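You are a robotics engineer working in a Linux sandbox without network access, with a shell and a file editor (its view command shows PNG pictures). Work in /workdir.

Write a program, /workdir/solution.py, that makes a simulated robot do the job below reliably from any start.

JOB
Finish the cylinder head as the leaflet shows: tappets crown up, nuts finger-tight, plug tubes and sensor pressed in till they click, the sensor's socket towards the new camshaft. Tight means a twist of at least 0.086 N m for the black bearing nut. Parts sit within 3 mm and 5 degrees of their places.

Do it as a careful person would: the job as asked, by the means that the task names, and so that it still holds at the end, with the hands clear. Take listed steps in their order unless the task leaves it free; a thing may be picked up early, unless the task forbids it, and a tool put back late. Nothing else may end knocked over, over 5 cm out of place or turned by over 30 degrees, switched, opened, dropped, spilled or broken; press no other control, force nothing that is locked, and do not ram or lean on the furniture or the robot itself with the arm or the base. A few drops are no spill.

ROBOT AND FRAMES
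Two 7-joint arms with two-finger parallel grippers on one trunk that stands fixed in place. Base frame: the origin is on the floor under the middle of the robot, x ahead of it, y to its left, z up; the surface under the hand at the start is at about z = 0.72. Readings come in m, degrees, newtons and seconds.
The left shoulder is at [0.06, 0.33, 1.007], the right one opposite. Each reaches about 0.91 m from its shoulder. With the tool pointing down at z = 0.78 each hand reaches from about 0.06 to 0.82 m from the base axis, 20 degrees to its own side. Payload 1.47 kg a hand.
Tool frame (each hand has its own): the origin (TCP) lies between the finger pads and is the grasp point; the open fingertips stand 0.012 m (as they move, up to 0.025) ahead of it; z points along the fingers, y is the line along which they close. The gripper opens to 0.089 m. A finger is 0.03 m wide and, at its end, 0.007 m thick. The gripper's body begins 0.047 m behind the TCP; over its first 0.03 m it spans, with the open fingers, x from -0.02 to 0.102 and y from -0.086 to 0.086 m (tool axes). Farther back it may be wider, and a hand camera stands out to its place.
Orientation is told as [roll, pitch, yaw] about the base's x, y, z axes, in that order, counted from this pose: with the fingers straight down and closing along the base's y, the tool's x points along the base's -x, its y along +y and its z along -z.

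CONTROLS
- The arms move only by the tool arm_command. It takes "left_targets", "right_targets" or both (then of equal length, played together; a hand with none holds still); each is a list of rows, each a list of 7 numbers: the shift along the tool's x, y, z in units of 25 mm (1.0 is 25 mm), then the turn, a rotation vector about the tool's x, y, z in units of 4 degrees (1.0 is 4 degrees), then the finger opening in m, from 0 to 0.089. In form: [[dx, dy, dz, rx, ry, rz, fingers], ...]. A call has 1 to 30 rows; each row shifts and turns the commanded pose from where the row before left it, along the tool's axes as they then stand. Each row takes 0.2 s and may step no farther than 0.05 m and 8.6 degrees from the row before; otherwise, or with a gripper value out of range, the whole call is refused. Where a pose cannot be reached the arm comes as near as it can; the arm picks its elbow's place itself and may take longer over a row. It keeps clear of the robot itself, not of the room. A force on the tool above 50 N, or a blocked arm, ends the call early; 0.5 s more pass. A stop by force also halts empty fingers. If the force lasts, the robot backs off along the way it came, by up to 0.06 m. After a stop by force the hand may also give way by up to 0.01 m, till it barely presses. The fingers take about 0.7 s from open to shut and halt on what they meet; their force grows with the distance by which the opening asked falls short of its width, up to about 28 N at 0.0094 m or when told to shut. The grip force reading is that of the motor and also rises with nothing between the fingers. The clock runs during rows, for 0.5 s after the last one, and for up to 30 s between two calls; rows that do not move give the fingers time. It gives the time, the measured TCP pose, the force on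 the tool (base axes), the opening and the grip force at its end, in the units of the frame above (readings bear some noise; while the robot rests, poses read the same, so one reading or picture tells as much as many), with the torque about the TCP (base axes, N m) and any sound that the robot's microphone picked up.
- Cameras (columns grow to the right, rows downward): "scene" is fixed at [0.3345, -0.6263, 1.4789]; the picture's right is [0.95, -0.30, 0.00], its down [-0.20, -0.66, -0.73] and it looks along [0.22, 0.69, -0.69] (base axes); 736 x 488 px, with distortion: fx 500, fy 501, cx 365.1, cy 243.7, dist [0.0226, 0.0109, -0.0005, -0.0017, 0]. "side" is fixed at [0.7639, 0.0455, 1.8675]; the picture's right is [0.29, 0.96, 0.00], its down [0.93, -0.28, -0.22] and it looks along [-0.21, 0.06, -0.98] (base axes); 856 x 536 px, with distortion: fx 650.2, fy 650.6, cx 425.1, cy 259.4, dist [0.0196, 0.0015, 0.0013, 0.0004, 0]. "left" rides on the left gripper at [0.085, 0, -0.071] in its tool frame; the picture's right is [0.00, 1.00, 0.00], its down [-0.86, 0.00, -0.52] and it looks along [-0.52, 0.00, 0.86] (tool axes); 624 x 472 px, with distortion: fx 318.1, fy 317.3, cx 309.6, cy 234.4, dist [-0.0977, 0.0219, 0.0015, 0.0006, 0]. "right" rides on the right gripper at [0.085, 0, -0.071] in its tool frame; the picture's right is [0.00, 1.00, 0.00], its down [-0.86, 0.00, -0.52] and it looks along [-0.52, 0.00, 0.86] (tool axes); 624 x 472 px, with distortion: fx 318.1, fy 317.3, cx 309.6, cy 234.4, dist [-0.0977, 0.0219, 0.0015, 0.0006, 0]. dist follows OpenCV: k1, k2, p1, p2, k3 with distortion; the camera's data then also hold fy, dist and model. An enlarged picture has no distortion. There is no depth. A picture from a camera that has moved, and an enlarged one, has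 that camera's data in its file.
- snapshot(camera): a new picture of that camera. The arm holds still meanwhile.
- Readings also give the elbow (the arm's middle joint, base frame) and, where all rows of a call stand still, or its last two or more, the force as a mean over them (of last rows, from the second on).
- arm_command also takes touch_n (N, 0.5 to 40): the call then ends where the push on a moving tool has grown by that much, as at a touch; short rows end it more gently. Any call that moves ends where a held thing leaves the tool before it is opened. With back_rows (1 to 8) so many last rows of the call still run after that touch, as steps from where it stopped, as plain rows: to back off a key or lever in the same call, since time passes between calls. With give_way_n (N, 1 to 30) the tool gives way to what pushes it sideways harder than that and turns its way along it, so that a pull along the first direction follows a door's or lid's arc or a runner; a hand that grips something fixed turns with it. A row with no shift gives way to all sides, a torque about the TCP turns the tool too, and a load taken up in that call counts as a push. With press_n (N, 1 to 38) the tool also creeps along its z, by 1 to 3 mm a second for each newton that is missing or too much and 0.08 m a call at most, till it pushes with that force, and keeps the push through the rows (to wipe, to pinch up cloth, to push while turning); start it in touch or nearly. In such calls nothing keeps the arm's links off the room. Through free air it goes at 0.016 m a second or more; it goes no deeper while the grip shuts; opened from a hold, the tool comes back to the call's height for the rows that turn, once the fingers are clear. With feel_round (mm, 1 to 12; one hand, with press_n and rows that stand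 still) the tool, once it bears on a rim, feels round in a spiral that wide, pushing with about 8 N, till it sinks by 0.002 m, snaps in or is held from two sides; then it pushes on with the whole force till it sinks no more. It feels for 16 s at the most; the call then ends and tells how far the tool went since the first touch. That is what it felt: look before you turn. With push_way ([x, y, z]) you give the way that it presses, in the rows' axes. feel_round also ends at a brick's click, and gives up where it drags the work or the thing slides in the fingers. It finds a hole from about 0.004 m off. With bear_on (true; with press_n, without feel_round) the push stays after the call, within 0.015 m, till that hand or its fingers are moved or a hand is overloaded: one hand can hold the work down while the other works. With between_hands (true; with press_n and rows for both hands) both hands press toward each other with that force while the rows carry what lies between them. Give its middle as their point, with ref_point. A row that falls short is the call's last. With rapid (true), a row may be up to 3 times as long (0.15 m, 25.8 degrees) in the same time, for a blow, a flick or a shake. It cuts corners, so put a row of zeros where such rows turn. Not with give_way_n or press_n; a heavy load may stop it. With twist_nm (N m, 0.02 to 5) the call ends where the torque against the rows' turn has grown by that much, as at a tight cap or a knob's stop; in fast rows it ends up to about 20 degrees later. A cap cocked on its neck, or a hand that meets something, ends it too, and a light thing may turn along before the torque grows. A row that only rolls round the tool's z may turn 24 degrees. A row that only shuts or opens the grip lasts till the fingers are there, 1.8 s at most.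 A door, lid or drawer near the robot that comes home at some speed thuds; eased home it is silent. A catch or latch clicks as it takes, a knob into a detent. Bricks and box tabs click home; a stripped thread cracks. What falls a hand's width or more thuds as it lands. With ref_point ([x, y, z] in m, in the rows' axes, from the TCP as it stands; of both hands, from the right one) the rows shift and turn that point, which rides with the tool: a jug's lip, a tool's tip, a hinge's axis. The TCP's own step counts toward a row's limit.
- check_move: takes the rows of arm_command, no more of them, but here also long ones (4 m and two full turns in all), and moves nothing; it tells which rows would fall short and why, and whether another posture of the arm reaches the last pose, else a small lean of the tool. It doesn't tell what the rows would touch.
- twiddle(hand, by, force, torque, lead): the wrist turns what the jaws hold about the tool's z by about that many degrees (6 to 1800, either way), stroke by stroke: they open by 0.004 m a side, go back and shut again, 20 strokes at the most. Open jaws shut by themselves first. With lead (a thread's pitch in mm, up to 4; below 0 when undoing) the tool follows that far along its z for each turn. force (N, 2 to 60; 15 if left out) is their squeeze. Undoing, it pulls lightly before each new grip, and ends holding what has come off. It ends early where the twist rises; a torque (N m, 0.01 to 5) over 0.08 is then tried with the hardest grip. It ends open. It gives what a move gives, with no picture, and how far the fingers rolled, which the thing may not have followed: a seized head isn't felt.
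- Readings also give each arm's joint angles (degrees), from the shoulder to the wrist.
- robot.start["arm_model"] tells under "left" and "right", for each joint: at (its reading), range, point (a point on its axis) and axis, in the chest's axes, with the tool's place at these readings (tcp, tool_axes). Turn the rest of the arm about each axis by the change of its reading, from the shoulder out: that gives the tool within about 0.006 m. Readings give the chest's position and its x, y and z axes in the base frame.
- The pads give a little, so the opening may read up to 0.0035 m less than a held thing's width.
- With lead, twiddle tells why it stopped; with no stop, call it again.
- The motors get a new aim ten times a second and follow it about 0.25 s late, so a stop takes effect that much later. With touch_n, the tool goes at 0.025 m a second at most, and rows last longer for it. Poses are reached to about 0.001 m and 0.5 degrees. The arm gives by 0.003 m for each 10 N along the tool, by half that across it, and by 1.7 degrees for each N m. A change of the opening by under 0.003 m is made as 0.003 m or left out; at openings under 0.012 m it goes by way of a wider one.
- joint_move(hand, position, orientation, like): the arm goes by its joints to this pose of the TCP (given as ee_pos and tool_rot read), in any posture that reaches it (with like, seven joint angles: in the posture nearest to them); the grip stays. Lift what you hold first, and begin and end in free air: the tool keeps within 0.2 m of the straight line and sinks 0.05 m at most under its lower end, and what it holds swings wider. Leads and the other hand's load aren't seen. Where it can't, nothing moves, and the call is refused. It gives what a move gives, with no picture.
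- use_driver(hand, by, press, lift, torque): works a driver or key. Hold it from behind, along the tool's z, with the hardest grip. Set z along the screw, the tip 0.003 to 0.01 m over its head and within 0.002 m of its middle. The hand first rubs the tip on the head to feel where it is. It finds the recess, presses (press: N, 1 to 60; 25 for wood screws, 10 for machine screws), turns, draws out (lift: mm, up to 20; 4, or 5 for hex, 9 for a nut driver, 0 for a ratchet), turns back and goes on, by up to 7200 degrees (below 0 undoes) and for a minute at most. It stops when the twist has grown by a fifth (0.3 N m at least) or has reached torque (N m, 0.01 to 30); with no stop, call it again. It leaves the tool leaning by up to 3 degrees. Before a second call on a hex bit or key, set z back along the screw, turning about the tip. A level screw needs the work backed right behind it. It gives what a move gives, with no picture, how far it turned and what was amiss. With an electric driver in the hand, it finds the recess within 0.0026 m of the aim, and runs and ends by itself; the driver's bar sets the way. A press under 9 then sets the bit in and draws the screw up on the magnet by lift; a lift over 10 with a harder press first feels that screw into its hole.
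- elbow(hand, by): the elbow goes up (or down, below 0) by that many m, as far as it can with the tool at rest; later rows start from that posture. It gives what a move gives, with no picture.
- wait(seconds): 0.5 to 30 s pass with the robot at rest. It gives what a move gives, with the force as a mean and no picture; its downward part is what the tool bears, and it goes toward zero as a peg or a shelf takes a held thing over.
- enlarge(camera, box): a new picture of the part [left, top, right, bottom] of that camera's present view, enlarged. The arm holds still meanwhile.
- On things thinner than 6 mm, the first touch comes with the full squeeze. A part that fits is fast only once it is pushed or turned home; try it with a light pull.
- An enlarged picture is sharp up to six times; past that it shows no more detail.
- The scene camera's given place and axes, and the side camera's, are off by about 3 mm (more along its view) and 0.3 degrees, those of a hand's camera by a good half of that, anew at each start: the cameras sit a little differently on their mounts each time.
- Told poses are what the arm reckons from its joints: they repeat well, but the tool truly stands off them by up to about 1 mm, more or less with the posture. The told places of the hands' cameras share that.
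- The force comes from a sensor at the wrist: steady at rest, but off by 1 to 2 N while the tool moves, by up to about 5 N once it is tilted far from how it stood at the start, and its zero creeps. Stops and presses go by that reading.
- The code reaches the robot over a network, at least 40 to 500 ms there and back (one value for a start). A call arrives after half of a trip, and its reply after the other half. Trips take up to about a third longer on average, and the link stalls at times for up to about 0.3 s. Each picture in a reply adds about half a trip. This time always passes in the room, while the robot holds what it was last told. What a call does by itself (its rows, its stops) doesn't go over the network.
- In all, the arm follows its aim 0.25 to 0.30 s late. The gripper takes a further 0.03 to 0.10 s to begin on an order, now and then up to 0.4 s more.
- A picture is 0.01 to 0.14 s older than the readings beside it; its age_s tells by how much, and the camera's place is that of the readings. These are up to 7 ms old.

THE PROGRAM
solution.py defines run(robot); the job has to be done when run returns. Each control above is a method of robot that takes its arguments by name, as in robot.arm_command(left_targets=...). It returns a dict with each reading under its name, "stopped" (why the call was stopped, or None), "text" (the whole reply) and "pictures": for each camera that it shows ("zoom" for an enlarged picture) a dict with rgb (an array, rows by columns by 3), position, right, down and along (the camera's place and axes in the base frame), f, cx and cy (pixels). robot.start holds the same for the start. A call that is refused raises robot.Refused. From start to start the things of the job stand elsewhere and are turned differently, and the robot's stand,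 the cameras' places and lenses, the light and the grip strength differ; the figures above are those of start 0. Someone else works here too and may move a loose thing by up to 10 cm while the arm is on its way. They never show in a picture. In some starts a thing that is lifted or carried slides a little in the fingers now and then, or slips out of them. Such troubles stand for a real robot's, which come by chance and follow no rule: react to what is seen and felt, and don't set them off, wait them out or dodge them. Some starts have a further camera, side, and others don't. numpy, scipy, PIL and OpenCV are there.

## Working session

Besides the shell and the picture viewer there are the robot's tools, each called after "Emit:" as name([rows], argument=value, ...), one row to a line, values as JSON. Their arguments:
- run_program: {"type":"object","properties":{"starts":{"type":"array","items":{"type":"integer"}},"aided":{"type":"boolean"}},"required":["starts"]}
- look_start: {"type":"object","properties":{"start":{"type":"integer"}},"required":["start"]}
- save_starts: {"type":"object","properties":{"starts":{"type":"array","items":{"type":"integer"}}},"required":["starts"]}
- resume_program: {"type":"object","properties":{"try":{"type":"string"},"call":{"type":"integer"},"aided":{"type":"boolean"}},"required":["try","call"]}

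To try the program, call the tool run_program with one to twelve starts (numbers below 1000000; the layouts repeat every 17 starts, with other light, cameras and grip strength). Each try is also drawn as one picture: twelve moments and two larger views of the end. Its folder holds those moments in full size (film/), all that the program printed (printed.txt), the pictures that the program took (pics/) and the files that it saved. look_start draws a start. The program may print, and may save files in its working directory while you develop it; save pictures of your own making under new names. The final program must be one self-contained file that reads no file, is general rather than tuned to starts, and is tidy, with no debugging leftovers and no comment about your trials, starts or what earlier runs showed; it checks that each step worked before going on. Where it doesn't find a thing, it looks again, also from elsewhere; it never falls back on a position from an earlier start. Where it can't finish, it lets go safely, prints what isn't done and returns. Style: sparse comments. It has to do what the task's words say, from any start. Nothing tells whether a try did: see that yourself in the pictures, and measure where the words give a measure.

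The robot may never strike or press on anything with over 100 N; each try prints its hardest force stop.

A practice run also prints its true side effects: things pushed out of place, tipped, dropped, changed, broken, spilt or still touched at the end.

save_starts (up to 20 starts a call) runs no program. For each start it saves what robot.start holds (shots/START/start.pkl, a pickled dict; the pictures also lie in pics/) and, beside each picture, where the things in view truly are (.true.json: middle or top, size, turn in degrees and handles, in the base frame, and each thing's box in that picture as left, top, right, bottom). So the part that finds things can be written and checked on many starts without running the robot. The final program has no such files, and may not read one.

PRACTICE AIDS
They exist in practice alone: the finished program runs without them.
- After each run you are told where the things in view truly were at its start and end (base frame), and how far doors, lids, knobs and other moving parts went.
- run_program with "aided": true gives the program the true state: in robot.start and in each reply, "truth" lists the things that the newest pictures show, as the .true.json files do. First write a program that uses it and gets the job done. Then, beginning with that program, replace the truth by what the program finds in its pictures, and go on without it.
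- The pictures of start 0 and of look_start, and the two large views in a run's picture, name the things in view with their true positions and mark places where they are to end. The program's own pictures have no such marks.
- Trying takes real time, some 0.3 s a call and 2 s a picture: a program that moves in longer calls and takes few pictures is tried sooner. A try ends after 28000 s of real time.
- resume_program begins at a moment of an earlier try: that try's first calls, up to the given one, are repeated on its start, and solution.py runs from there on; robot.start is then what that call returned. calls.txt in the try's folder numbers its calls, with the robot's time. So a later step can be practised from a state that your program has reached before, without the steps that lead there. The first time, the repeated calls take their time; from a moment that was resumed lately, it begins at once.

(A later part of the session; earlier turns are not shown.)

```bash
cd /workdir; cat src/25_kinds.py src/30_view.py src/35_search.py
```

```text
PITCH, THREAD, FIRST_TURN, TIGHT = 1.25, 0.0075, 120, 0.125
LEANS = sorted({*range(0, 360, 15), *[a + b for a in range(0, 360, 90) for b in (-7, 7)]})


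def is_red(c):
    return (c[..., 0] > 1.7 * c[..., 1] + 6) & (c[..., 0] > 1.7 * c[..., 2] + 6)


def is_blue(c):
    return (c[..., 2] > 1.9 * c[..., 0] + 6) & (c[..., 2] > 1.3 * c[..., 1])


def is_wood(c):
    return (c[..., 0] > 1.6 * c[..., 2] + 6) & (c[..., 1] > 1.15 * c[..., 2]) & ~is_red(c)


def rest(height, *turns):
    """How a part lies on the bench: the height of its origin in mm and the turns that lay it down."""
    R = np.eye(3)
    for axis, degrees in turns:
        R = rot(axis, degrees) @ R
    return Pose([0, 0, BENCH + height * MM], R)


def grasps(middle, closing, approach, width, face, leans=LEANS, shifts=(0, -4, 4, -8, 8), enough=14, least=4, spare=()):
    """Ways to take two faces (half sizes, mm) between the pads, but not the spots to spare."""
    axes = np.array([np.cross(closing, approach), closing, approach]).T
    spots = np.array([(x, 0, z) for x in np.arange(-face[0], face[0] + 0.1) for z in np.arange(-face[1], face[1] + 0.1)])
    rows = []
    for lean in leans:
        turn = rot(Y, lean)
        (x, _, z), (spare_x, _, spare_z) = (spots @ turn).T, (np.reshape(spare, (-1, 3)) @ turn).T
        for shift, depth in itertools.product(shifts, np.arange(z.min() + 4, min(z.min() + 36, z.max() + 9), 1.5)):
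            covered = (np.abs(x - shift) < 14.5) & (z < depth) & (z > depth - 28)
            span = norm(np.ptp(spots[covered], axis=0)) if covered.any() else 0
            if span >= least and not np.any((np.abs(spare_x - shift) < 15.5) & (spare_z < depth)):
                off_middle = norm(spots[covered].mean(0)) + norm(vec(x[covered].mean() - shift, z[covered].mean() - depth + 9))
                tip = vec(shift, 0, depth - tip_reach(width * MM) / MM)
                rows.append((vec(*middle) * MM + axes @ turn @ tip * MM, axes @ turn, width * MM,
                             6 * (1 - min(span / enough, 1)) + 0.06 * off_middle + 0.05 * abs(shift)))
    return rows


class Grasps:
    """Tool poses in a part's frame, with their widths and costs."""

    def __init__(self, rows):
        p, R, self.widths, self.costs = map(np.array, zip(*rows))
        self.poses = Pose(p, R)


def clear_of_camshaft(rows):
    return [row for row in rows if CAM_SHAPE.gap(placed(hand_balls(row[2] + 0.006, row[2]), Pose(*row[:2])[None]))[0] > 0.001]


def lobe_grasps(roll, sign):
    """By the lobe at the camshaft's centre of mass."""
    closing, approach, nose = rot(Y, roll) @ X, rot(Y, roll) @ -Z, rot(Y, -210) @ (14 * X)
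    out = max(14.7, 7.5 + abs(nose @ closing))
    down = nose @ approach * (out > 14.7)
    middle = 23 * Y + np.sign(nose @ closing) * (out - 14.7) / 2 * closing + down / 2 * approach
    rows = grasps(middle, sign * closing, approach, round(14.7 + out), (6, abs(down) / 2 + 3), (0, -15, 15), (-4, 4), 30, 11)
    return [(p, R, width, cost + 0.3 * abs(down)) for p, R, width, cost in rows[::2 if abs(down) > 8 else 1]]


def drag_grasps(pose):
    """By the shaft or the sprocket, for drawing a camshaft that lies at this pose along the bench."""
    rows, across = [], unit(np.cross(Y, pose.R[2]))
    for sign, roll in itertools.product((1, -1), (0, -10, 10, -20, 20)):
        closing, approach = rot(Y, roll) @ across, rot(Y, roll) @ np.cross(Y, across)
        for y, width in ((-128, 22), (-82, 24), (0, 24), (134, 22)):
            rows += grasps(y * Y, sign * closing, approach, width, (8, 1), range(-45, 46, 15), (0, -8, 8), 16, 16)[2::3]
        rows += grasps(161.5 * Y - 19 * approach, sign * Y, approach, 7, (6, 6), (0,), (0,), 16, 12)
    return Grasps(clear_of_camshaft(rows))


class Kind:
    """period: after how many degrees about its z the part looks the same (0: always)."""

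    def __init__(self, name, shape, rests, period, ways=(), colour=None, drop=0.0):
        self.name, self.shape, self.rests, self.period, self.colour, self.drop = name, shape, rests, period, colour, drop
        corners = np.vstack(shape.solids)
        self.middle, half = (corners.max(0) + corners.min(0)) / 2, np.ptp(corners, axis=0) / 2
        self.radius = norm(corners - self.middle).max()
        thick, long = np.sort(half)[1], np.eye(3)[half.argmax()] * half.max()
        self.balls = np.array([[*(self.middle + s * long * (1 - 0.7 * thick / half.max())), 1.1 * thick]
                               for s in np.linspace(-1, 1, 1 + int(2 * half.max() / thick))])
        self.alike = self.seatings = Pose(R=rot(Z, np.arange(0, 360, period or 15)))
        self.doubtful_yaws = (0, -20, 20) if period == 60 else (0,)
        self.grasps = Grasps(ways) if ways else None

    def looks_right(self, views, pose):
        if self.colour is None:
            return True
        test, points = self.colour[0], pose @ (self.colour[1] * MM)
        return any(np.mean(test(view.colours(points)) & view.shows(points)) > 0.3 for view in views)


TAPPET = Kind("tappet", TAPPET_SHAPE, [rest(0), rest(14, (Y, 90)), rest(24, (X, 180))], 0,
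              grasps((0, 0, 12), Y, -Z, 28, (0, 11), enough=10), drop=0.005)
SENSOR = Kind("sensor", SENSOR_SHAPE, [rest(11, (X, 90)), rest(11, (X, -90)), rest(15.3, (X, 180)), rest(12, (Y, 90))], 360,
              [way for s in (1, -1) for way in grasps((0, 0, 7.6), s * Y, -Z, 22, (10, 6), enough=20)
               + grasps((-7.2, 0, 7.6), s * X, -Z, 38.4, (6, 4))
               + grasps((0, 0, 0.8), s * Z, Y, 29, (3, 3), range(0, 360, 15), (0, -8, 8), 20, 8)],
              (is_blue, brick((-24, -17), (-3, 3), (5, 10))))
CAMSHAFT = Kind("camshaft", CAM_SHAPE, [rest(20.3, (Y, roll), (X, 2.4)) for roll in (0, -120, -150, -180, -210, -240)], 360,
                clear_of_camshaft([way for sign in (1, -1) for roll in range(0, 360, 10) for way in lobe_grasps(roll, sign)]))
CAMSHAFT.seatings = Pose(R=rot(Y, (0, 120, 240)))
CAP = Kind("bearing cap", CAP_SHAPE, [rest(0), rest(8, (X, 90)), rest(20.1, (X, 180))], 180,
           grasps((0, 0, 10), X, -Z, 60, (7, 9), enough=18) + grasps((0, 0, 10), Y, -Z, 16, (20, 9), enough=30), drop=0.008)
FLANGE = [(x, 0, 5.2) for x in (-5, 0, 5)]
NUT = Kind("nut", NUT_SHAPE, [rest(0), rest(8.2, (Z, 30), (Y, 101)), rest(11.1, (X, 180))], 60,
           grasps((0, 0, 7), Y, -Z, 13, (3, 4), enough=9, spare=FLANGE)
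           + grasps((0, 0, 0.7), X, -Z, 16.8, (2, 2), range(0, 360, 15), (0, -6, 6, -10, 10), 20, 5.6), drop=0.015)
TUBE = Kind("plug tube", TUBE_SHAPE, [rest(12.4, (Y, 88.6)), rest(0), rest(64, (X, 180))], 0,
            grasps((0, 0, 34), Y, -Z, 25, (0, 30), enough=20) + grasps((0, 0, 32), Z, -X, 64, (8, 8), (0,)),
            (is_red, ring(12, 61, n=12)))
BLOCK = Kind("block", BLOCK_SHAPE, [rest(0)], 90, colour=(is_wood, ring(14, 20, n=12)))


# ---------------------------------------------------------------- cameras

LENS = Pose([0.085, 0, -0.071], np.array([[0, 1, 0], [-0.856, 0, -0.517], [-0.517, 0, 0.856]]).T)
SIGHT = rot(Y, -17) @ Z


def freedoms(shifts, turns, axes=np.eye(3)):
    """The ways in which a pose may be off, and roughly how far (mm, degrees)."""
    rows = np.diag(np.r_[np.multiply(shifts, MM), np.radians(turns)]) @ np.kron(np.eye(2), axes.T)
    return rows[norm(rows) > 0]


SLIDE = freedoms((5, 5, 0), (0, 0, 12))


def sample(image, uv):
    uv = uv.astype(np.float32)
    return cv2.remap(image, uv[..., 0], uv[..., 1], cv2.INTER_LINEAR, borderMode=cv2.BORDER_REPLICATE)


class View:
    def __init__(self, picture, mount=np.zeros(6), screens=()):
        u, _, vt = np.linalg.svd(np.array([picture["right"], picture["down"], picture["along"]]).T)
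        self.told = Pose(picture["position"], u @ vt)
        self.pose = self.told @ Pose().varied(mount)
        self.focal = vec(picture["f"], picture.get("fy", picture["f"]))
        self.centre = vec(picture["cx"], picture["cy"]) - 0.5
        self.bend = picture.get("dist", np.zeros(5))
        self.image = cv2.GaussianBlur(picture["rgb"].astype(np.float32), (0, 0), 0.7)
        self.size = vec(*self.image.shape[1::-1])
        self.screens = list(screens)

    def project(self, points, pose=None):
        q = (pose or self.pose).inv @ points
        xy = q[..., :2] / np.maximum(q[..., 2:], 1e-3)
        r2 = np.minimum((xy ** 2).sum(-1, keepdims=True), 4)
        return xy * (1 + self.bend[0] * r2 + self.bend[1] * r2 ** 2) * self.focal + self.centre

    def shows(self, points, border=2):
        uv = self.project(points)
        return np.all((uv > border) & (uv < self.size - 1 - border), axis=-1)

    def onto(self, points, height):
        """Where the lines of sight through the points meet a level plane."""
        rays = points - self.pose.p
        return self.pose.p + rays * (height - self.pose.p[2]) / rays[..., 2:]

    def colours(self, points):
        return sample(self.image, self.project(points)[None])[0]


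class Edges:
    """The picture's edges near an outline: for each point, their offsets along its normal and their strengths."""

    def __init__(self, view, shape, pose, reach):
        points, tangents = shape.outline(pose, view.pose.p, view.screens)
        shown = view.shows(pose @ points, 4)
        self.view, self.points = view, points[shown]
        self.share = shown.sum() / max(1, len(shape.outline(pose, view.pose.p)[0]))
        self.uv = view.project(pose @ self.points)
        self.scale = view.focal[0] / norm(pose.p - view.pose.p)
        along = unit(view.project(pose @ (self.points + 1e-4 * tangents[shown])) - self.uv)
        self.normals = along[:, ::-1] * [1, -1]
        steps = np.arange(-np.ceil(reach * self.scale) - 4, np.ceil(reach * self.scale) + 5)
        self.offsets, self.strengths = np.zeros((2, len(self.uv), len(steps) - 4))
        if len(self.uv):
            line = self.uv[:, None] + steps[:, None] * self.normals[:, None]
            wide = np.clip(0.0004 * self.scale, 1, 3)
            tones = np.array([sample(view.image, line + k * wide * along[:, None]) for k in (-1, -0.5, 0, 0.5, 1)])
            mean = tones.mean(0)
            across = norm(mean[:, 2:] - mean[:, :-2])
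            aslant = norm(tones[4] - tones[0])[:, 1:-1] / wide
            contrast = (np.maximum(across - aslant - 1.5, 0) / (norm(mean[:, 1:-1]) + 25))[:, 1:-1]
            before, peak, after = across[:, :-2], across[:, 1:-1], across[:, 2:]
            self.offsets = steps[2:-2] + 0.5 * (after - before) / np.maximum(2 * peak - before - after, 1e-3)
            self.strengths = ((peak > before) & (peak >= after)) * contrast ** 2 / (contrast ** 2 + 0.05 ** 2)

    def shift(self, pose, camera):
        return ((self.view.project(pose @ self.points, camera) - self.uv) * self.normals).sum(1)

    def pull(self, shift, blur):
        """Each point's way to the edges within the blur (in pixels), and how much it counts."""
        ways = self.offsets - shift[:, None]
        weights = self.strengths * np.exp(-0.5 * (ways / blur) ** 2)
        total = weights.sum(1)
        return (weights * ways).sum(1) / (total + 1e-9), total / (total + 0.3), weights.max(1)


def adjust(views, shape, model, count, reach, whole=True):
    """Fits the numbers x of model(x, view) -> (the shape's pose, the camera's pose). Gives x and the fit's quality."""
    x = np.zeros(count)
    for wide in (reach, reach / 3, reach / 6):
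        found = []
        for view in views:
            pose, view.pose = model(x, view)
            found.append(Edges(view, shape, pose, 2 * wide))
        found, base = [edges for edges in found if len(edges.uv) > 5], x
        if not found:
            return x, 0.0
        slopes = [np.array([e.shift(*model(x + 1e-3 * step, e.view)) / 1e-3 for step in np.eye(count)]).T for e in found]
        for blur in np.geomspace(wide, wide / 3, 8):
            normal, right = np.eye(count), -x
            for edges, J in zip(found, slopes):
                ways, weights, _ = edges.pull(J @ (x - base), max(blur * edges.scale, 0.8))
                normal, right = normal + J.T * weights @ J / 4, right + J.T @ (weights * ways) / 4
            x = x + np.linalg.solve(normal, right)
    matched = [e.pull(J @ (x - base), max(0.00025 * e.scale, 1.0))[2] for e, J in zip(found, slopes)]
    shown = 2 * sum(e.share for e in found) if whole else sum(map(len, matched)) / 40
    return x, float(np.concatenate(matched).mean() * min(1, shown))


def refine(views, shape, pose, free=SLIDE, reach=0.003, whole=True):
    """The pose near the given one at which the outline lies on the pictures' edges, and the share that does."""
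    x, quality = adjust(views, shape, lambda x, view: (pose.varied(x @ free), view.pose), len(free), reach, whole)
    return pose.varied(x @ free), quality


def enlarged(hand, points, screens=()):
    """An enlarged picture from the hand's camera that takes in the points."""
    lens = hand.lens
    uv = lens.project(points, hand.pose @ LENS)
    low, high = np.clip([uv.min(0), uv.max(0)], 0, lens.size)
    half = np.clip(((high - low) / lens.size).max(), 1 / 6, 1) * lens.size / 2
    middle = np.clip((low + high) / 2, half, lens.size - half)
    reply = hand.robot.enlarge(camera=hand.side, box=np.r_[middle - half, middle + half].astype(int).tolist())
    view = View(reply["pictures"]["zoom"], hand.mount)
    hand.drift = hand.pose.p - (view.told @ LENS.inv).p
    view.screens = [(finger_shape(hand.width), hand.pose.moved(-hand.drift)), *screens]
    return view


def around(point, radius):
    return point + radius * np.vstack([np.eye(3), -np.eye(3)])


# ---------------------------------------------------------------- searching the bench

class Plan:
    """Pictures redrawn on a level rectangle."""

    def __init__(self, views, low, high, height, cell=MM):
        self.low, self.cell, self.height = np.array(low[:2]), cell, height
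        xs, ys = np.meshgrid(*[np.arange(low[k], high[k], cell) for k in (0, 1)], indexing="ij")
        self.grid = np.stack([xs, ys, np.full_like(xs, height)], -1)
        self.layers = []
        for view in views:
            uv = view.project(self.grid)
            open_to_view = np.zeros(view.image.shape[:2], np.uint8)
            open_to_view[4:-4, 4:-4] = 1
            for shape, pose in view.screens:
                for corners in shape.solids:
                    cv2.fillConvexPoly(open_to_view, cv2.convexHull(view.project(pose @ corners).astype(np.int32)), 0)
            blur = 0.5 * cell * view.focal[0] / (view.pose.p[2] - height)
            self.layers.append((sample(cv2.GaussianBlur(view.image, (0, 0), blur), uv), sample(open_to_view, uv) > 0))

    def where(self, test):
        return np.any([test(image) & seen for image, seen in self.layers], axis=0).astype(np.float32)

    def edges(self):
        """How clear an edge each cell has, for eight directions of its normal."""
        maps = np.zeros((8, *self.grid.shape[:2]), np.float32)
        for image, seen in self.layers:
            if seen.any():
                part = tuple(slice(i.min(), i.max() + 1) for i in np.nonzero(seen))
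                gx, gy = [cv2.Sobel(image[part], -1, dx, 1 - dx, scale=0.25) for dx in (0, 1)]
                slopes = [norm(gx * np.cos(a) + gy * np.sin(a)) for a in np.arange(8, dtype=np.float32) * np.pi / 8]
                level = norm(image[part]) + 25
                for k in range(8):
                    contrast = np.maximum(slopes[k] - 1.3 * slopes[k - 4] - 1.5, 0) / level * seen[part]
                    maps[k][part] = np.maximum(maps[k][part], contrast ** 2 / (contrast ** 2 + 0.08 ** 2))
        return maps

    def gather(self, maps, offsets):
        """For each cell, the mean of the maps at these offsets from it."""
        total = np.zeros(self.grid.shape[:2], np.float32)
        for image, step in zip(maps, np.round(offsets[:, :2] / self.cell).astype(int)):
            if np.all(np.abs(step) < total.shape):
                to, source = [tuple(slice(max(0, s * d), n + min(0, s * d)) for d, n in zip(step, total.shape))
                              for s in (-1, 1)]
                total[to] += image[source]
        return total / len(offsets)

    def peaks(self, scores, least, apart):
        """The best places of a series of score maps, best first, each with the number of its map."""
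        best, which = np.zeros(self.grid.shape[:2], np.float32), np.zeros(self.grid.shape[:2], int)
        for k, score in enumerate(scores):
            which[score > best] = k
            best = np.maximum(best, score)
        tops = (best > least) & (best == cv2.dilate(best, np.ones((int(apart / self.cell) | 1,) * 2)))
        return [(self.grid[tops][i], which[tops][i]) for i in np.argsort(-best[tops])]


def search(views, shape, lie, yaws, low, high, level, cell=MM, colour=None, most=25):
    """Likely poses of a shape that lies in a given way; level is the height of its clearest edges."""
    plan = Plan(views, low, high, level, cell)
    maps, tint = plan.edges(), plan.where(colour[0]) if colour else None
    middle = plan.grid.mean((0, 1))
    eye = views[0].pose.p if len(views) == 1 else middle + 0.5 * Z
    poses = [Pose([*middle[:2], lie.p[2]], rot(Z, yaw) @ lie.R) for yaw in yaws]

    def flat(points):
        return eye + (points - eye) * (level - eye[2]) / (points - eye)[:, 2:] - middle

    def score(pose):
        points, tangents = [a[::1 + len(a) // 110] for a in shape.outline(pose, eye)]
        offsets = flat(pose @ points)
        ways = np.round(heading(flat(pose @ (points + 1e-4 * tangents)) - offsets) / 22.5 + 4).astype(int) % 8
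        fit = plan.gather([maps[k] for k in ways], offsets)
        return fit * (plan.gather(itertools.repeat(tint), flat(pose @ (colour[1] * MM))) > 0.3) if colour else fit

    return [Pose([*at[:2], lie.p[2]], poses[k].R) for at, k in plan.peaks(map(score, poses), 0.25, 8 * cell)[:most]]


def spot(views, kind, lie, low, high):
    """Parts of a kind that lie in a given way, as (quality, pose)."""
    top = (lie @ np.vstack(kind.shape.solids))[:, 2].max()
    upright = abs(lie.R[2, 2]) > 0.99
    period = (kind.period or 1) if upright else 360
    level = top if upright and kind is not CAMSHAFT else (lie @ kind.middle)[2]
    cell = 2 * MM if kind is CAMSHAFT else MM
    yaws = np.arange(0, period, np.degrees(3 * cell / kind.radius))
    found = []
    for pose in search(views, kind.shape, lie, yaws, low, high, level, cell, kind.colour):
        near = [view for view in views if view.shows(pose @ kind.middle, -kind.radius * view.focal[0])]
        fits = [refine(group, kind.shape, pose)
                for group in ([near] if kind is CAMSHAFT else [[view] for view in near])]
        pose, quality = max(fits, key=lambda fit: fit[1], default=(pose, 0))
        if kind.looks_right(near, pose):
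            found.append((quality, pose))
    return found
```

```bash
cd /workdir; cat src/40_cell.py src/50_planning.py
```

```text
# ---------------------------------------------------------------- the workplace

HEAD_SOLIDS = ([brick((-114, 100), (-147, 147), (0, DECK - 0.5)), brick((-110, 98), (-170, 170), (0, 14))]
               + [brick(INLET + vec(*xs), (y - 8, y + 8), (DECK, top))
                  for y in SADDLES for xs, top in (((-30, -12), 95), ((-12, 12), 83), ((12, 30), 95))]
               + [brick((24, 84), (y - 8, y + 8), (DECK, 116)) for y in SADDLES]
               + [post(4, 95, 128.6, *at, 12) for at in STUDS] + [post(8, 116, 127, *at, 12) for at in EXHAUST_STUDS])
EXHAUST_CAM = [lying(post(*size, 54, 95, 16)) for size in ((12, -140, 160), (27, 157, 166), *[(20, y - 6, y + 6) for _, y in BORES])]
HEAD_SHAPE = Shape(HEAD_SOLIDS + EXHAUST_CAM, spacing=100)
LEAFLET_SLOPE = 59.7
LEAFLET_SHAPE = Shape([brick((-2, 305), (-213, 213), (-12, 2))], spacing=500)
NEAR_EDGE, FAR_EDGE, SIDE_EDGE = -0.265, 0.435, 0.65
COUNT = {CAMSHAFT: 1, SENSOR: 1, BLOCK: 1, TUBE: 3, TAPPET: 6, CAP: 3, NUT: 6}
SURE = {CAMSHAFT: 0.28, SENSOR: 0.33, BLOCK: 0.42, TUBE: 0.33, TAPPET: 0.45, CAP: 0.42, NUT: 0.4}


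class Thing:
    def __init__(self, kind, pose, fitted=False):
        self.kind, self.pose, self.fitted = kind, pose, fitted

    @property
    def middle(self):
        return self.pose @ self.kind.middle

    def overlaps(self, bodies, share=0.3):
        return clearance(placed(self.kind.balls * [1, 1, 1, share], self.pose)[None], bodies)[0] < 0

    def bodies(self):
        return [(roller if self.kind is CAMSHAFT else body)(corners / MM, self.pose) for corners in self.kind.shape.solids]


class Cell:
    """What is known about the bench, and the ways of looking at it."""

    def __init__(self, robot):
        self.robot = robot
        self.left, self.right = self.hands = Hand(robot, "left"), Hand(robot, "right")
        self.head = Pose([0.6, 0, BENCH])
        self.head_for = {}
        self.things, self.screens = [], []
        self.doubt, self.dice = 0, np.random.default_rng(0)
        self.fixed = [body(brick((-200, 170), (-500, 500), (0, 730)))]
        self.unknown = [body(brick((250, 1200), (-900, 900), (600, 900))), body(brick((750, 1200), (-900, 900), (600, 1020)))]

    def obstacles(self, without=(), floor=True):
        bench = [body(brick((-900, 900), (-900, 900), (-100, 0)), self.head)] * floor
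        return self.fixed + self.unknown + bench + [b for t in self.things if t not in without for b in t.bodies()]

    def parking(self, hand):
        middle = self.head_for.get(self.right, Pose([0, -0.1, 0])).p[1]
        return Pose([0.33, max(0.36, middle + 0.45), 1.13] if hand is self.left else [0.27, -0.56, 1.13], tool_axes(180))

    def other(self, hand):
        return self.right if hand is self.left else self.left

    def parked_arm(self, hand):
        pose = self.parking(hand)
        return hand.bodies(pose, hand.chain.solve(pose[None])[0][0])

    def go(self, hand, pose):
        """Takes the hand to the pose, after the other one has made room."""
        other = self.other(hand)
        for mover, goal, still in ((other, self.parking(other), hand), (hand, pose, other)):
            if norm(mover.aim.p - goal.p) > 0.0005 or angle_between(mover.aim.R, goal.R) > 0.2:
                route = plan_route(mover, goal, self.obstacles([mover.held]) + still.bodies(still.pose, still.q))
                if route is None:
                    raise Trouble(f"no clear way for the {mover.side} arm")
                rise, legs, fall = route
                done = mover.follow(rise) and all(map(mover.cross, legs)) and mover.follow(fall)
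                if not done or norm(mover.pose.p - goal.p) > 0.01:
                    raise Trouble(f"the {mover.side} arm was stopped on its way ({mover.stopped})")

    def vantage(self, hand, target, height, yaws=np.arange(0, 360, 20)):
        """The tool pose for a look at the target from as straight above as the arm can, and its cost."""
        pulls, turns = [a.ravel() for a in np.meshgrid(np.arange(0, 0.4, 0.02), yaws)]
        eyes = target + height * Z + pulls[:, None] * unit((hand.chain.shoulder - target) * [1, 1, 0])
        R = aligning(tool_axes(turns) @ SIGHT, unit(target - eyes)) @ tool_axes(turns)
        poses = Pose(eyes - R @ LENS.p, R)
        q, slack = hand.chain.solve(poses)
        room = clearance(hand.balls(poses, q), self.obstacles([hand.held]) + self.parked_arm(self.other(hand)))
        costs = 20 * pulls + 0.1 * np.abs(q[:, 6] - hand.q[6]) + 100 * ((slack < 4) | (room < 0.03))
        return poses[costs.argmin()], costs.min()

    def look_down(self, target, height, points, hand=None, **options):
        hand = hand or min(self.hands, key=lambda h: norm(h.chain.shoulder - target) + 0.1 * norm(h.pose.p - target))
        pose, cost = self.vantage(hand, target, height, **options)
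        if cost > 50:
            raise Trouble("no place to look from")
        self.go(hand, pose)
        return enlarged(hand, points, self.screens)

    def find_head(self):
        for hand in (self.right, self.left):
            hand.swing(self.parking(hand))
        for x, y in ((0.57, 0), (0.6, 0.2), (0.6, -0.2), (0.45, 0)):
            target = vec(x, y, BENCH + DECK * MM)
            view = self.look_down(target, 0.46, around(target, 0.26), self.right if y <= 0 else self.left)
            poses = search([view], DECK_SHAPE, rest(0), np.arange(-30, 31, 1.5), target - 0.3, target + 0.3,
                           target[2] + 0.002, 1.5 * MM, most=5)
            fits = [refine([view], DECK_SHAPE, pose) for pose in poses]
            self.head, quality = max(fits, key=lambda fit: fit[1], default=(self.head, 0))
            if quality > 0.6:
                break
        else:
            raise Trouble("the cylinder head was not found")
        self.unknown = [body(brick((-270, 440), (-650, 650), (0, 66)), self.head),
                        body(brick((160, 440), (-650, 650), (0, 160)), self.head),
                        body(brick((240, 440), (-650, 650), (0, 290)), self.head)]
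        for hand in (self.right, self.left):
            self.calibrate(hand)
        self.head = self.head_for[self.right].towards(self.head_for[self.left], 0.5)
        self.head.p[2] = BENCH
        walls = [brick((-900, 900), (SIDE_EDGE / MM, 900), (0, 1500)), brick((FAR_EDGE / MM, 900), (-900, 900), (0, 1500))]
        self.fixed += [body(corners, self.head) for corners in HEAD_SOLIDS + walls]
        self.fixed += [roller(corners, self.head) for corners in EXHAUST_CAM]
        self.screens.append((HEAD_SHAPE, self.head))

    def calibrate(self, hand):
        """Finds how the camera sits on the hand, from views of the deck from all sides."""
        target, views = self.head @ vec(-0.002, 0.04, DECK * MM), []
        corners = self.head @ (np.array([(x, y, DECK) for x in (-42, 38) for y in (-97, 142)]) * MM)
        for yaw, height in ((270, 0.24), (180, 0.33), (90, 0.24), (180, 0.22), (30, 0.27), (330, 0.27)):
            if self.vantage(hand, target, height, yaw + vec(0, -15, 15))[1] < 50:
                views.append(self.look_down(target, height, corners, hand, yaws=yaw + vec(0, -15, 15)))
                views[-1].screens.append((HEAD_SHAPE, self.head))

        mount, place = freedoms((1.5,) * 3, (0.2,) * 3), freedoms((3, 3, 0.3), (0, 0, 0.5))

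        def model(x, view):
            return self.head.varied(x[6:] @ place), view.told @ Pose().varied(x[:6] @ mount)
        x, quality = adjust(views, DECK_SHAPE, model, 10, 0.003)
        if quality < 0.5:
            raise Trouble(f"the {hand.side} camera does not show the deck clearly")
        hand.mount, self.head_for[hand] = x[:6] @ mount, self.head.varied(x[6:] @ place)

    def find_furniture(self, views, low, high):
        """The leaflet and the wooden rests."""
        plan = Plan(views, low, high, BENCH, 2 * MM)
        warmth = [np.where(seen, (image[..., 0] + 5) / (image[..., 2] + 5), np.nan) for image, seen in plan.layers]
        usual = [np.nanmedian(w[(plan.grid[..., 0] < self.head.p[0] + 0.15)]) if np.isfinite(w).any() else 1 for w in warmth]
        paper = np.any([w > 1.2 * min(np.nanmedian(usual), 0.85) for w in warmth], axis=0).astype(np.float32)
        paper *= plan.grid[..., 0] > self.head.p[0] + 0.105
        inside = np.array([(x, y, 0) for x in (3, 9, 20) for y in range(-205, 206, 10)]) * MM
        outside = np.array([(-x, y, 0) for x in (3, 9) for y in range(-205, 206, 20)]
                           + [(5, s * y, 0) for s in (-1, 1) for y in range(216, 250, 3)]) * MM
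        yaws = np.arange(-30, 31)
        scores = (plan.gather(itertools.repeat(paper), inside @ rot(Z, yaw).T)
                  - plan.gather(itertools.repeat(paper), outside @ rot(Z, yaw).T) for yaw in yaws)
        for at, k in plan.peaks(scores, 0.45, 0.1)[:1]:
            board = Pose(at, rot(Z, yaws[k]) @ rot(Y, -LEAFLET_SLOPE))
            self.fixed += [body(LEAFLET_SHAPE.solids[0] / MM, board),
                           body(brick((0, 170), (-213, 213), (0, 15)), Pose(at, rot(Z, yaws[k])))]
            self.screens.append((LEAFLET_SHAPE, board))
            self.unknown = []
        for view in views:
            view.screens += self.screens[1:]
        plan = Plan(views, low, high, BENCH + 0.012, 2 * MM)
        wood = cv2.morphologyEx(plan.where(is_wood), cv2.MORPH_OPEN, np.ones((2, 2)))
        count, labels = cv2.connectedComponents(cv2.dilate(wood, np.ones((19, 19))).astype(np.uint8))
        for label in range(1, count):
            points = plan.grid[(labels == label) & (wood > 0)][:, :2].astype(np.float32)
            (x, y), sides, yaw = cv2.minAreaRect(points)
            if 0.1 < max(sides) < 0.3 and 0.03 < min(sides) < 0.1:
                frame = Pose([x, y, BENCH], rot(Z, yaw + 90 * (sides[0] > sides[1])))
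                w, n = min(sides) / 2 / MM + 1, max(sides) / 2 / MM + 1
                self.fixed += [body(brick((-w, w), *sizes), frame) for sizes in
                               (((-n, n), (0, 12)), ((-n, 24 - n), (0, 34)), ((n - 24, n), (0, 34)))]

    def loose(self, kind):
        return [thing for thing in self.things if thing.kind is kind and not thing.fitted]

    def missing(self, kind):
        return COUNT[kind] - sum(thing.kind is kind for thing in self.things)

    def confirm(self, views):
        """Forgets the loose things that the pictures should show and do not."""
        for thing in [thing for thing in self.things if not thing.fitted and thing.pose.p[2] < BENCH + 0.068]:
            corners = around(thing.middle, 0.6 * thing.kind.radius)
            clear = [view for view in views if view.shows(corners).all()
                     and Edges(view, thing.kind.shape, thing.pose, MM).share > 0.7]
            if clear and max(refine([view], thing.kind.shape, thing.pose)[1] for view in clear) < 0.55 * SURE[thing.kind]:
                self.things.remove(thing)

    def recognise(self, views, low, high, tumbled=None):
        """Looks for the missing things in the pictures, kind by kind. The tumbled kind may lie in any way."""
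        self.confirm(views)
        for view in views:
            view.screens += [(thing.kind.shape, thing.pose) for thing in self.things]
        for kind in filter(self.missing, COUNT):
            lies = kind.rests[:None if kind is tumbled else 1 + (kind in (SENSOR, CAMSHAFT, TUBE))]
            fits = [(quality, Thing(kind, pose)) for lie in lies for quality, pose in spot(views, kind, lie, low, high)]
            larger = [b for other in self.things for b in other.bodies()] + self.fixed * (kind is NUT)
            fits = [(quality - 0.17 * thing.overlaps(larger, 1.1), thing) for quality, thing in fits]
            for _, thing in sorted((fit for fit in fits if fit[0] > SURE[kind]), key=lambda fit: -fit[0]):
                at = self.head.inv @ thing.middle
                taken = [b for other in self.things for b in other.bodies()] + self.fixed * (kind is not CAMSHAFT)
                if self.missing(kind) and at[0] > NEAR_EDGE - 0.005 and abs(at[1]) < SIDE_EDGE and not thing.overlaps(taken):
                    self.things.append(thing)
                    for view in views:
                        view.screens.append((kind.shape, thing.pose))

    def survey(self, tumbled=None, offset=0.0):
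        """Looks over the whole bench."""
        views = []
        for x, y in ((-0.12, 0.37), (0.17, 0.37), (0.17, 0), (0.17, -0.37), (-0.12, -0.37), (-0.12, 0)):
            target = self.head @ vec(x - offset, y + offset, 0.01)
            corners = target + np.array([(a, b, 0) for a in (-0.16, 0.16) for b in (-0.21, 0.21)])
            views.append(self.look_down(target, 0.49, corners, yaws=vec(180, 170, 190, 0, 10, 350)))
        low, high = self.head.p + [NEAR_EDGE - 0.015, -0.6, 0], self.head.p + [0.36, 0.6, 0]
        if not self.things:
            self.find_furniture(views, low, high)
        self.recognise(views, low, high, tumbled)

    def take_stock(self):
        for offset in (0.0, 0.06, -0.05):
            if any(map(self.missing, COUNT)):
                self.survey(offset=offset)

    def rescan(self, point, radius, tumbled=None):
        """Looks afresh at the bench round a point."""
        target = vec(*point[:2], BENCH + 0.01)
        view = self.look_down(target, min(0.2 + radius, 0.45), around(target, radius))
        self.recognise([view], target - radius, target + radius, tumbled)

    def find_again(self, thing):
        """Looks for a thing round its last known place, then farther and farther away."""
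        self.things = [other for other in self.things if other is not thing]
        for radius in (0.04, 0.12):
            if self.missing(thing.kind):
                self.rescan(thing.middle, radius + thing.kind.radius, thing.kind)
        if self.missing(thing.kind):
            self.survey(thing.kind)

    def screens_for(self, *without):
        return self.screens + [(t.kind.shape, t.pose) for t in self.things if t not in without]


# ---------------------------------------------------------------- choosing grasps

class Place:
    """Where a part is to be put; entry is how far it goes in there, drop how far above it may be let go."""

    def __init__(self, kind, pose, entry=0.0, drop=0.0):
        self.kind, self.pose, self.entry, self.drop, self.thing = kind, pose, entry, drop, None
        self.hover = max(entry + 0.02, BENCH + 0.145 - pose.p[2]) if entry else 0.06

    def holds(self, pose):
        turn = np.degrees(np.arccos(min(1, pose.R[2, 2]))) if self.kind.period < 180 else angle_between(pose.R, self.pose.R)
        return norm(pose.p - self.pose.p) < 0.003 and turn < 4.5


class Choice:
    """For each of the grasps of a thing: what it costs the hand at this pose, and the room that it leaves."""

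    def __init__(self, cell, hand, thing, pose, ways, fitting=False):
        kind, bodies = thing.kind, cell.obstacles([thing], floor=False) + cell.parked_arm(cell.other(hand))
        turns = kind.seatings if fitting else kind.alike
        tools = (pose @ turns)[:, None] @ ways.poses[None]
        lean, cant = np.degrees(np.arccos(np.clip(-tools.R[..., 2, 2], -1, 1))), np.degrees(np.abs(tools.R[..., 2, 1]))
        costs = np.where((lean < (23 if fitting else 63)) & (cant < 23), (0.3 if fitting else 0.04) * lean + 0.2 * cant, np.inf)
        if fitting:
            costs += 4 * np.abs((cell.head.inv @ (tools.p + 0.085 * tools.R[..., 0]))[..., 1] - 0.04)
            costs += (kind is NUT) * 1000 * norm(ways.poses.p[:, :2]) + (kind is CAMSHAFT) * 3 * (turns.R[:, 2:, 2] < 0.9)
        rooms = np.zeros(costs.shape)
        for width in np.unique(ways.widths):
            balls = hand_balls(width + 0.004, width)
            lowest = (tools.R[..., 2, :] @ balls[:8, :3].T).min(-1) + tools.p[..., 2] - BENCH
            costs[(ways.widths == width) & (lowest < 0.0018)] = np.inf
            chosen = np.isfinite(costs) & (ways.widths == width)
            if chosen.any():
                spheres = placed(balls, tools[chosen])
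                rooms[chosen] = np.minimum(*[clearance(spheres + [0, 0, up, 0], bodies, 0.008) for up in (0, 0.012)])
                costs[chosen] += 300 * np.maximum(0, 0.004 - lowest[chosen])
                costs[chosen] += np.where((spheres[:, 8:, 2] - spheres[:, 8:, 3]).min(1) < BENCH + 0.001, np.inf, 0)
        costs += np.where(rooms < 0.0007, np.inf, (0.008 - rooms) ** 2 / 0.0035 ** 2)
        chosen = np.isfinite(costs)
        if chosen.any():
            keys = np.round(np.c_[tools.p[chosen] / 0.02, 20 * tools.R[chosen].reshape(-1, 9)]).astype(int)
            _, first, back = np.unique(keys, axis=0, return_index=True, return_inverse=True)
            low = tools[chosen][first]
            q, slack = hand.chain.solve(low)
            slack = np.minimum(slack, hand.chain.solve(low.moved(0.08 * Z), q)[1])
            slack[clearance(hand.chain.balls(q), bodies) < 0.02] = -1
            roll = np.degrees(q[:, 6])
            roll = np.maximum(np.abs(roll), np.abs(roll + hand.chain.sign * FIRST_TURN * (fitting and kind is NUT)))
            costs[chosen] += np.where((slack < 2) | (roll > 167), np.inf,
                                      0.15 * np.maximum(0, 12 - slack) + 0.02 * np.maximum(0, roll - 100))[back.ravel()]
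        costs += cell.doubt * (cell.dice.random() + cell.dice.random(costs.shape))
        best = costs.argmin(0), np.arange(costs.shape[1])
        self.hand, self.ways, self.costs, self.rooms, self.turns = hand, ways, costs[best], rooms[best], turns[best[0]]

    def opening(self, k):
        return min(WIDE, self.ways.widths[k] + 2 * np.clip(self.rooms[k] / 2 + 0.002, 0.0025, 0.006))

    def rule_out(self, k):
        poses = self.ways.poses
        self.costs[(angle_between(poses.R, poses.R[k]) < 10) & (norm(poses.p - poses.p[k]) < 0.012)] = np.inf


class Move:
    """One hand takes a thing by one grasp and puts it in a place."""

    def __init__(self, thing, place, begin, end):
        costs = begin.costs + end.costs + begin.ways.costs
        self.thing, self.place, self.begin, self.end, self.k = thing, place, begin, end, costs.argmin()
        self.hand, self.cost = begin.hand, costs[self.k] + 6 * (place.drop > 0)
        self.drags = begin.ways is not thing.kind.grasps

    def prepare(self, cell):
        """Works out the details. False, and the grasp is ruled out, if the arm cannot come and go."""
        k, thing, hand = self.k, self.thing, copy.copy(self.hand)
        self.grasp, self.width = self.begin.ways.poses[k], self.begin.ways.widths[k]
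        self.pick_turn, self.place_turn = self.begin.turns[k], self.end.turns[k]
        self.pick_opening, self.place_opening = self.begin.opening(k), self.end.opening(k)
        bodies = cell.obstacles([thing]) + cell.parked_arm(cell.other(self.hand))
        hand.aim, hand.grip = cell.parking(self.hand), self.grasp
        hand.q = hand.chain.solve(hand.aim[None])[0][0]
        for choice, pose, hover in ((self.begin, thing.pose, 0.05), (self.end, self.place.pose, self.place.hover)):
            tool = pose @ choice.turns[k] @ self.grasp
            hand.held, hand.opening, hand.width = None, choice.opening(k), self.width
            way = tool.moved(np.linspace(0.015, hover + 0.02, 8)[:, None] * Z)
            q, slack = hand.chain.solve(way)
            free = slack.min() > -3 and clearance(hand.balls(way, q), bodies).min() > 0
            hand.held = None if self.drags else thing
            if not free or plan_route(hand, tool.moved(hover * Z), bodies) is None:
                choice.rule_out(k)
                return False
        return True


def stopovers(cell, thing):
    """Places on the way, for a change of grip or of hand."""
    kind, bodies = thing.kind, cell.obstacles([thing], floor=False)
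    xs, ys = np.meshgrid(np.arange(NEAR_EDGE + 0.06, 0.15, 0.02), np.arange(-0.5, 0.5, 0.02))
    spots = cell.head @ np.c_[xs.ravel(), ys.ravel(), np.zeros(xs.size)] * [1, 1, 0]
    far = np.array([norm((spots - hand.chain.shoulder)[:, :2]) for hand in cell.hands])
    wishes = [far.max(0), np.abs(far.min(0) - 0.45) + 0.3 * norm((spots - thing.middle)[:, :2])]
    places = [Place(kind, Pose(block.pose @ (0.02 * Z), rot(Z, yaw)))
              for block in cell.loose(BLOCK) for yaw in range(0, 360, 45) if kind is SENSOR]
    for lie in kind.rests:
        upright = abs(lie.R[2, 2]) > 0.99 and kind is not CAMSHAFT
        for yaw in range(0, (kind.period or 1) if upright else 360, 45):
            pose = Pose(R=rot(Z, yaw)) @ lie
            poses = pose.moved(spots - (pose @ kind.middle) * [1, 1, 0])
            balls = placed(kind.balls, poses)
            room = clearance(balls, bodies, 0.075)
            room[(cell.head.inv @ balls[..., :3])[..., 0].min(1) < NEAR_EDGE + 0.045] = 0
            for wish in wishes:
                costs = wish - 3 * room + 9 * (room < 0.02) + 2 * np.maximum(0, 0.34 - spots[:, 0])
                for _ in range(1 + upright):
                    k = costs.argmin()
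                    places += [Place(kind, poses[k], drop=drop) for drop in sorted({0, kind.drop}) if room[k] >= 0.02]
                    costs[norm(spots - spots[k]) < 0.12] += 4
    return places


class Planner:
    """Finds the next move towards a goal."""

    def __init__(self, cell, goal):
        self.cell, self.goal, self.choices, self.places = cell, goal, {}, {}

    def choice(self, hand, thing, where):
        if (hand, where) not in self.choices:
            pose = where.pose.moved(getattr(where, "drop", 0) * Z)
            self.choices[hand, where] = Choice(self.cell, hand, thing, pose, thing.kind.grasps, where is self.goal)
        return self.choices[hand, where]

    def stopovers(self, thing):
        return self.places.get(thing) or self.places.setdefault(thing, stopovers(self.cell, thing))

    def links(self, thing, begin, ends):
        """Moves from a thing or a place to the ends, each with the cost of all that is left to do."""
        for hand, (end, ahead) in itertools.product(self.cell.hands, ends.items()):
            if np.isfinite(self.choice(hand, thing, end).costs.min()):
                move = Move(thing, end, self.choice(hand, thing, begin), self.choice(hand, thing, end))
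                if np.isfinite(move.cost):
                    yield move.cost + ahead, move

    def can_take(self, thing):
        return any(np.isfinite(self.choice(hand, thing, thing).costs.min()) for hand in self.cell.hands)

    def direct(self, things):
        return [link for thing in things for link in self.links(thing, thing, {self.goal: 0})]

    def by_stopovers(self, things):
        """With as few changes of grip on the bench as can be."""
        for thing in filter(self.can_take, things):
            ahead, places = {self.goal: 0}, self.stopovers(thing)
            for _ in range(3):
                takes = {place: min((cost for cost, _ in self.links(thing, place, ahead)), default=np.inf)
                         for place in places if not place.drop}
                costs = {place: cost for taken, cost in takes.items() if np.isfinite(cost)
                         for place in places if np.array_equal(place.pose.p, taken.pose.p)
                         and np.array_equal(place.pose.R, taken.pose.R)}
                ahead = dict(sorted(costs.items(), key=lambda item: item[1])[:60])
                if links := list(self.links(thing, thing, ahead)):
                    return links
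        return []

    def by_dragging(self, things):
        """Draws the camshaft lengthwise to where it can be taken up."""
        thing, cell, links = things[0], self.cell, []
        if thing.kind is CAMSHAFT and not self.choices.get("drags"):
            ways, bodies = drag_grasps(thing.pose), cell.obstacles([thing], floor=False)
            balls = np.array([(0, y, 0, 15) for y in range(-130, 141, 15)] + [(0, 161, 0, 22)]) * MM
            tight = min(0, clearance(placed(balls, thing.pose[None]), bodies)[0]) - 0.003
            for hand, sign in itertools.product(cell.hands, (1, -1)):
                begin = Choice(cell, hand, thing, thing.pose, ways)
                worst = begin.costs.copy()
                for way in np.arange(0.025, 0.34, 0.025):
                    place = Place(CAMSHAFT, thing.pose.moved(sign * way * unit(thing.pose.R[:, 1] * [1, 1, 0])))
                    if np.isinf(worst.min()) or clearance(placed(balls, place.pose[None]), bodies)[0] < tight:
                        break
                    end = Choice(cell, hand, thing, place.pose, ways)
                    end.costs = worst = np.maximum(worst, end.costs)
                    taking = min((self.choice(h, thing, place).costs + CAMSHAFT.grasps.costs).min() for h in cell.hands)
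                    links.append((2 * taking + 10 * way, place, begin, end))
            self.choices["drags"] = links
        moves = [(cost, Move(thing, *move)) for cost, *move in self.choices.get("drags", ())]
        return [(cost + move.cost, move) for cost, move in moves if np.isfinite(cost + move.cost)]

    def by_making_room(self, things):
        """Puts the nearest other part aside."""
        bodies = [b for thing in things for b in thing.bodies()]
        gaps = {other: clearance(placed(other.kind.balls, other.pose[None]), bodies, 0.065)[0] for other in self.cell.things
                if other.kind.grasps and not other.fitted and (len(things) > 1 or other not in things)}
        for other in sorted(gaps, key=gaps.get):
            if gaps[other] < 0.06 and self.can_take(other):
                aside = {place: 0 for place in self.stopovers(other) if abs(place.pose.R[2, 2] - other.pose.R[2, 2]) < 0.2
                         and norm(place.pose.p - other.pose.p) > 0.05}
                if links := list(self.links(other, other, aside)):
                    return links
        return []


def plan_move(cell, things, goal):
    planner = Planner(cell, goal)
    for way in (planner.direct, planner.by_stopovers, planner.by_dragging, planner.by_making_room):
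        for _ in range(25):
            move = min(way(things), key=lambda link: link[0], default=(0, None))[1]
            if move is None:
                break
            if move.prepare(cell):
                return move
    raise Trouble(f"no way to bring a {goal.kind.name} to its place")
```

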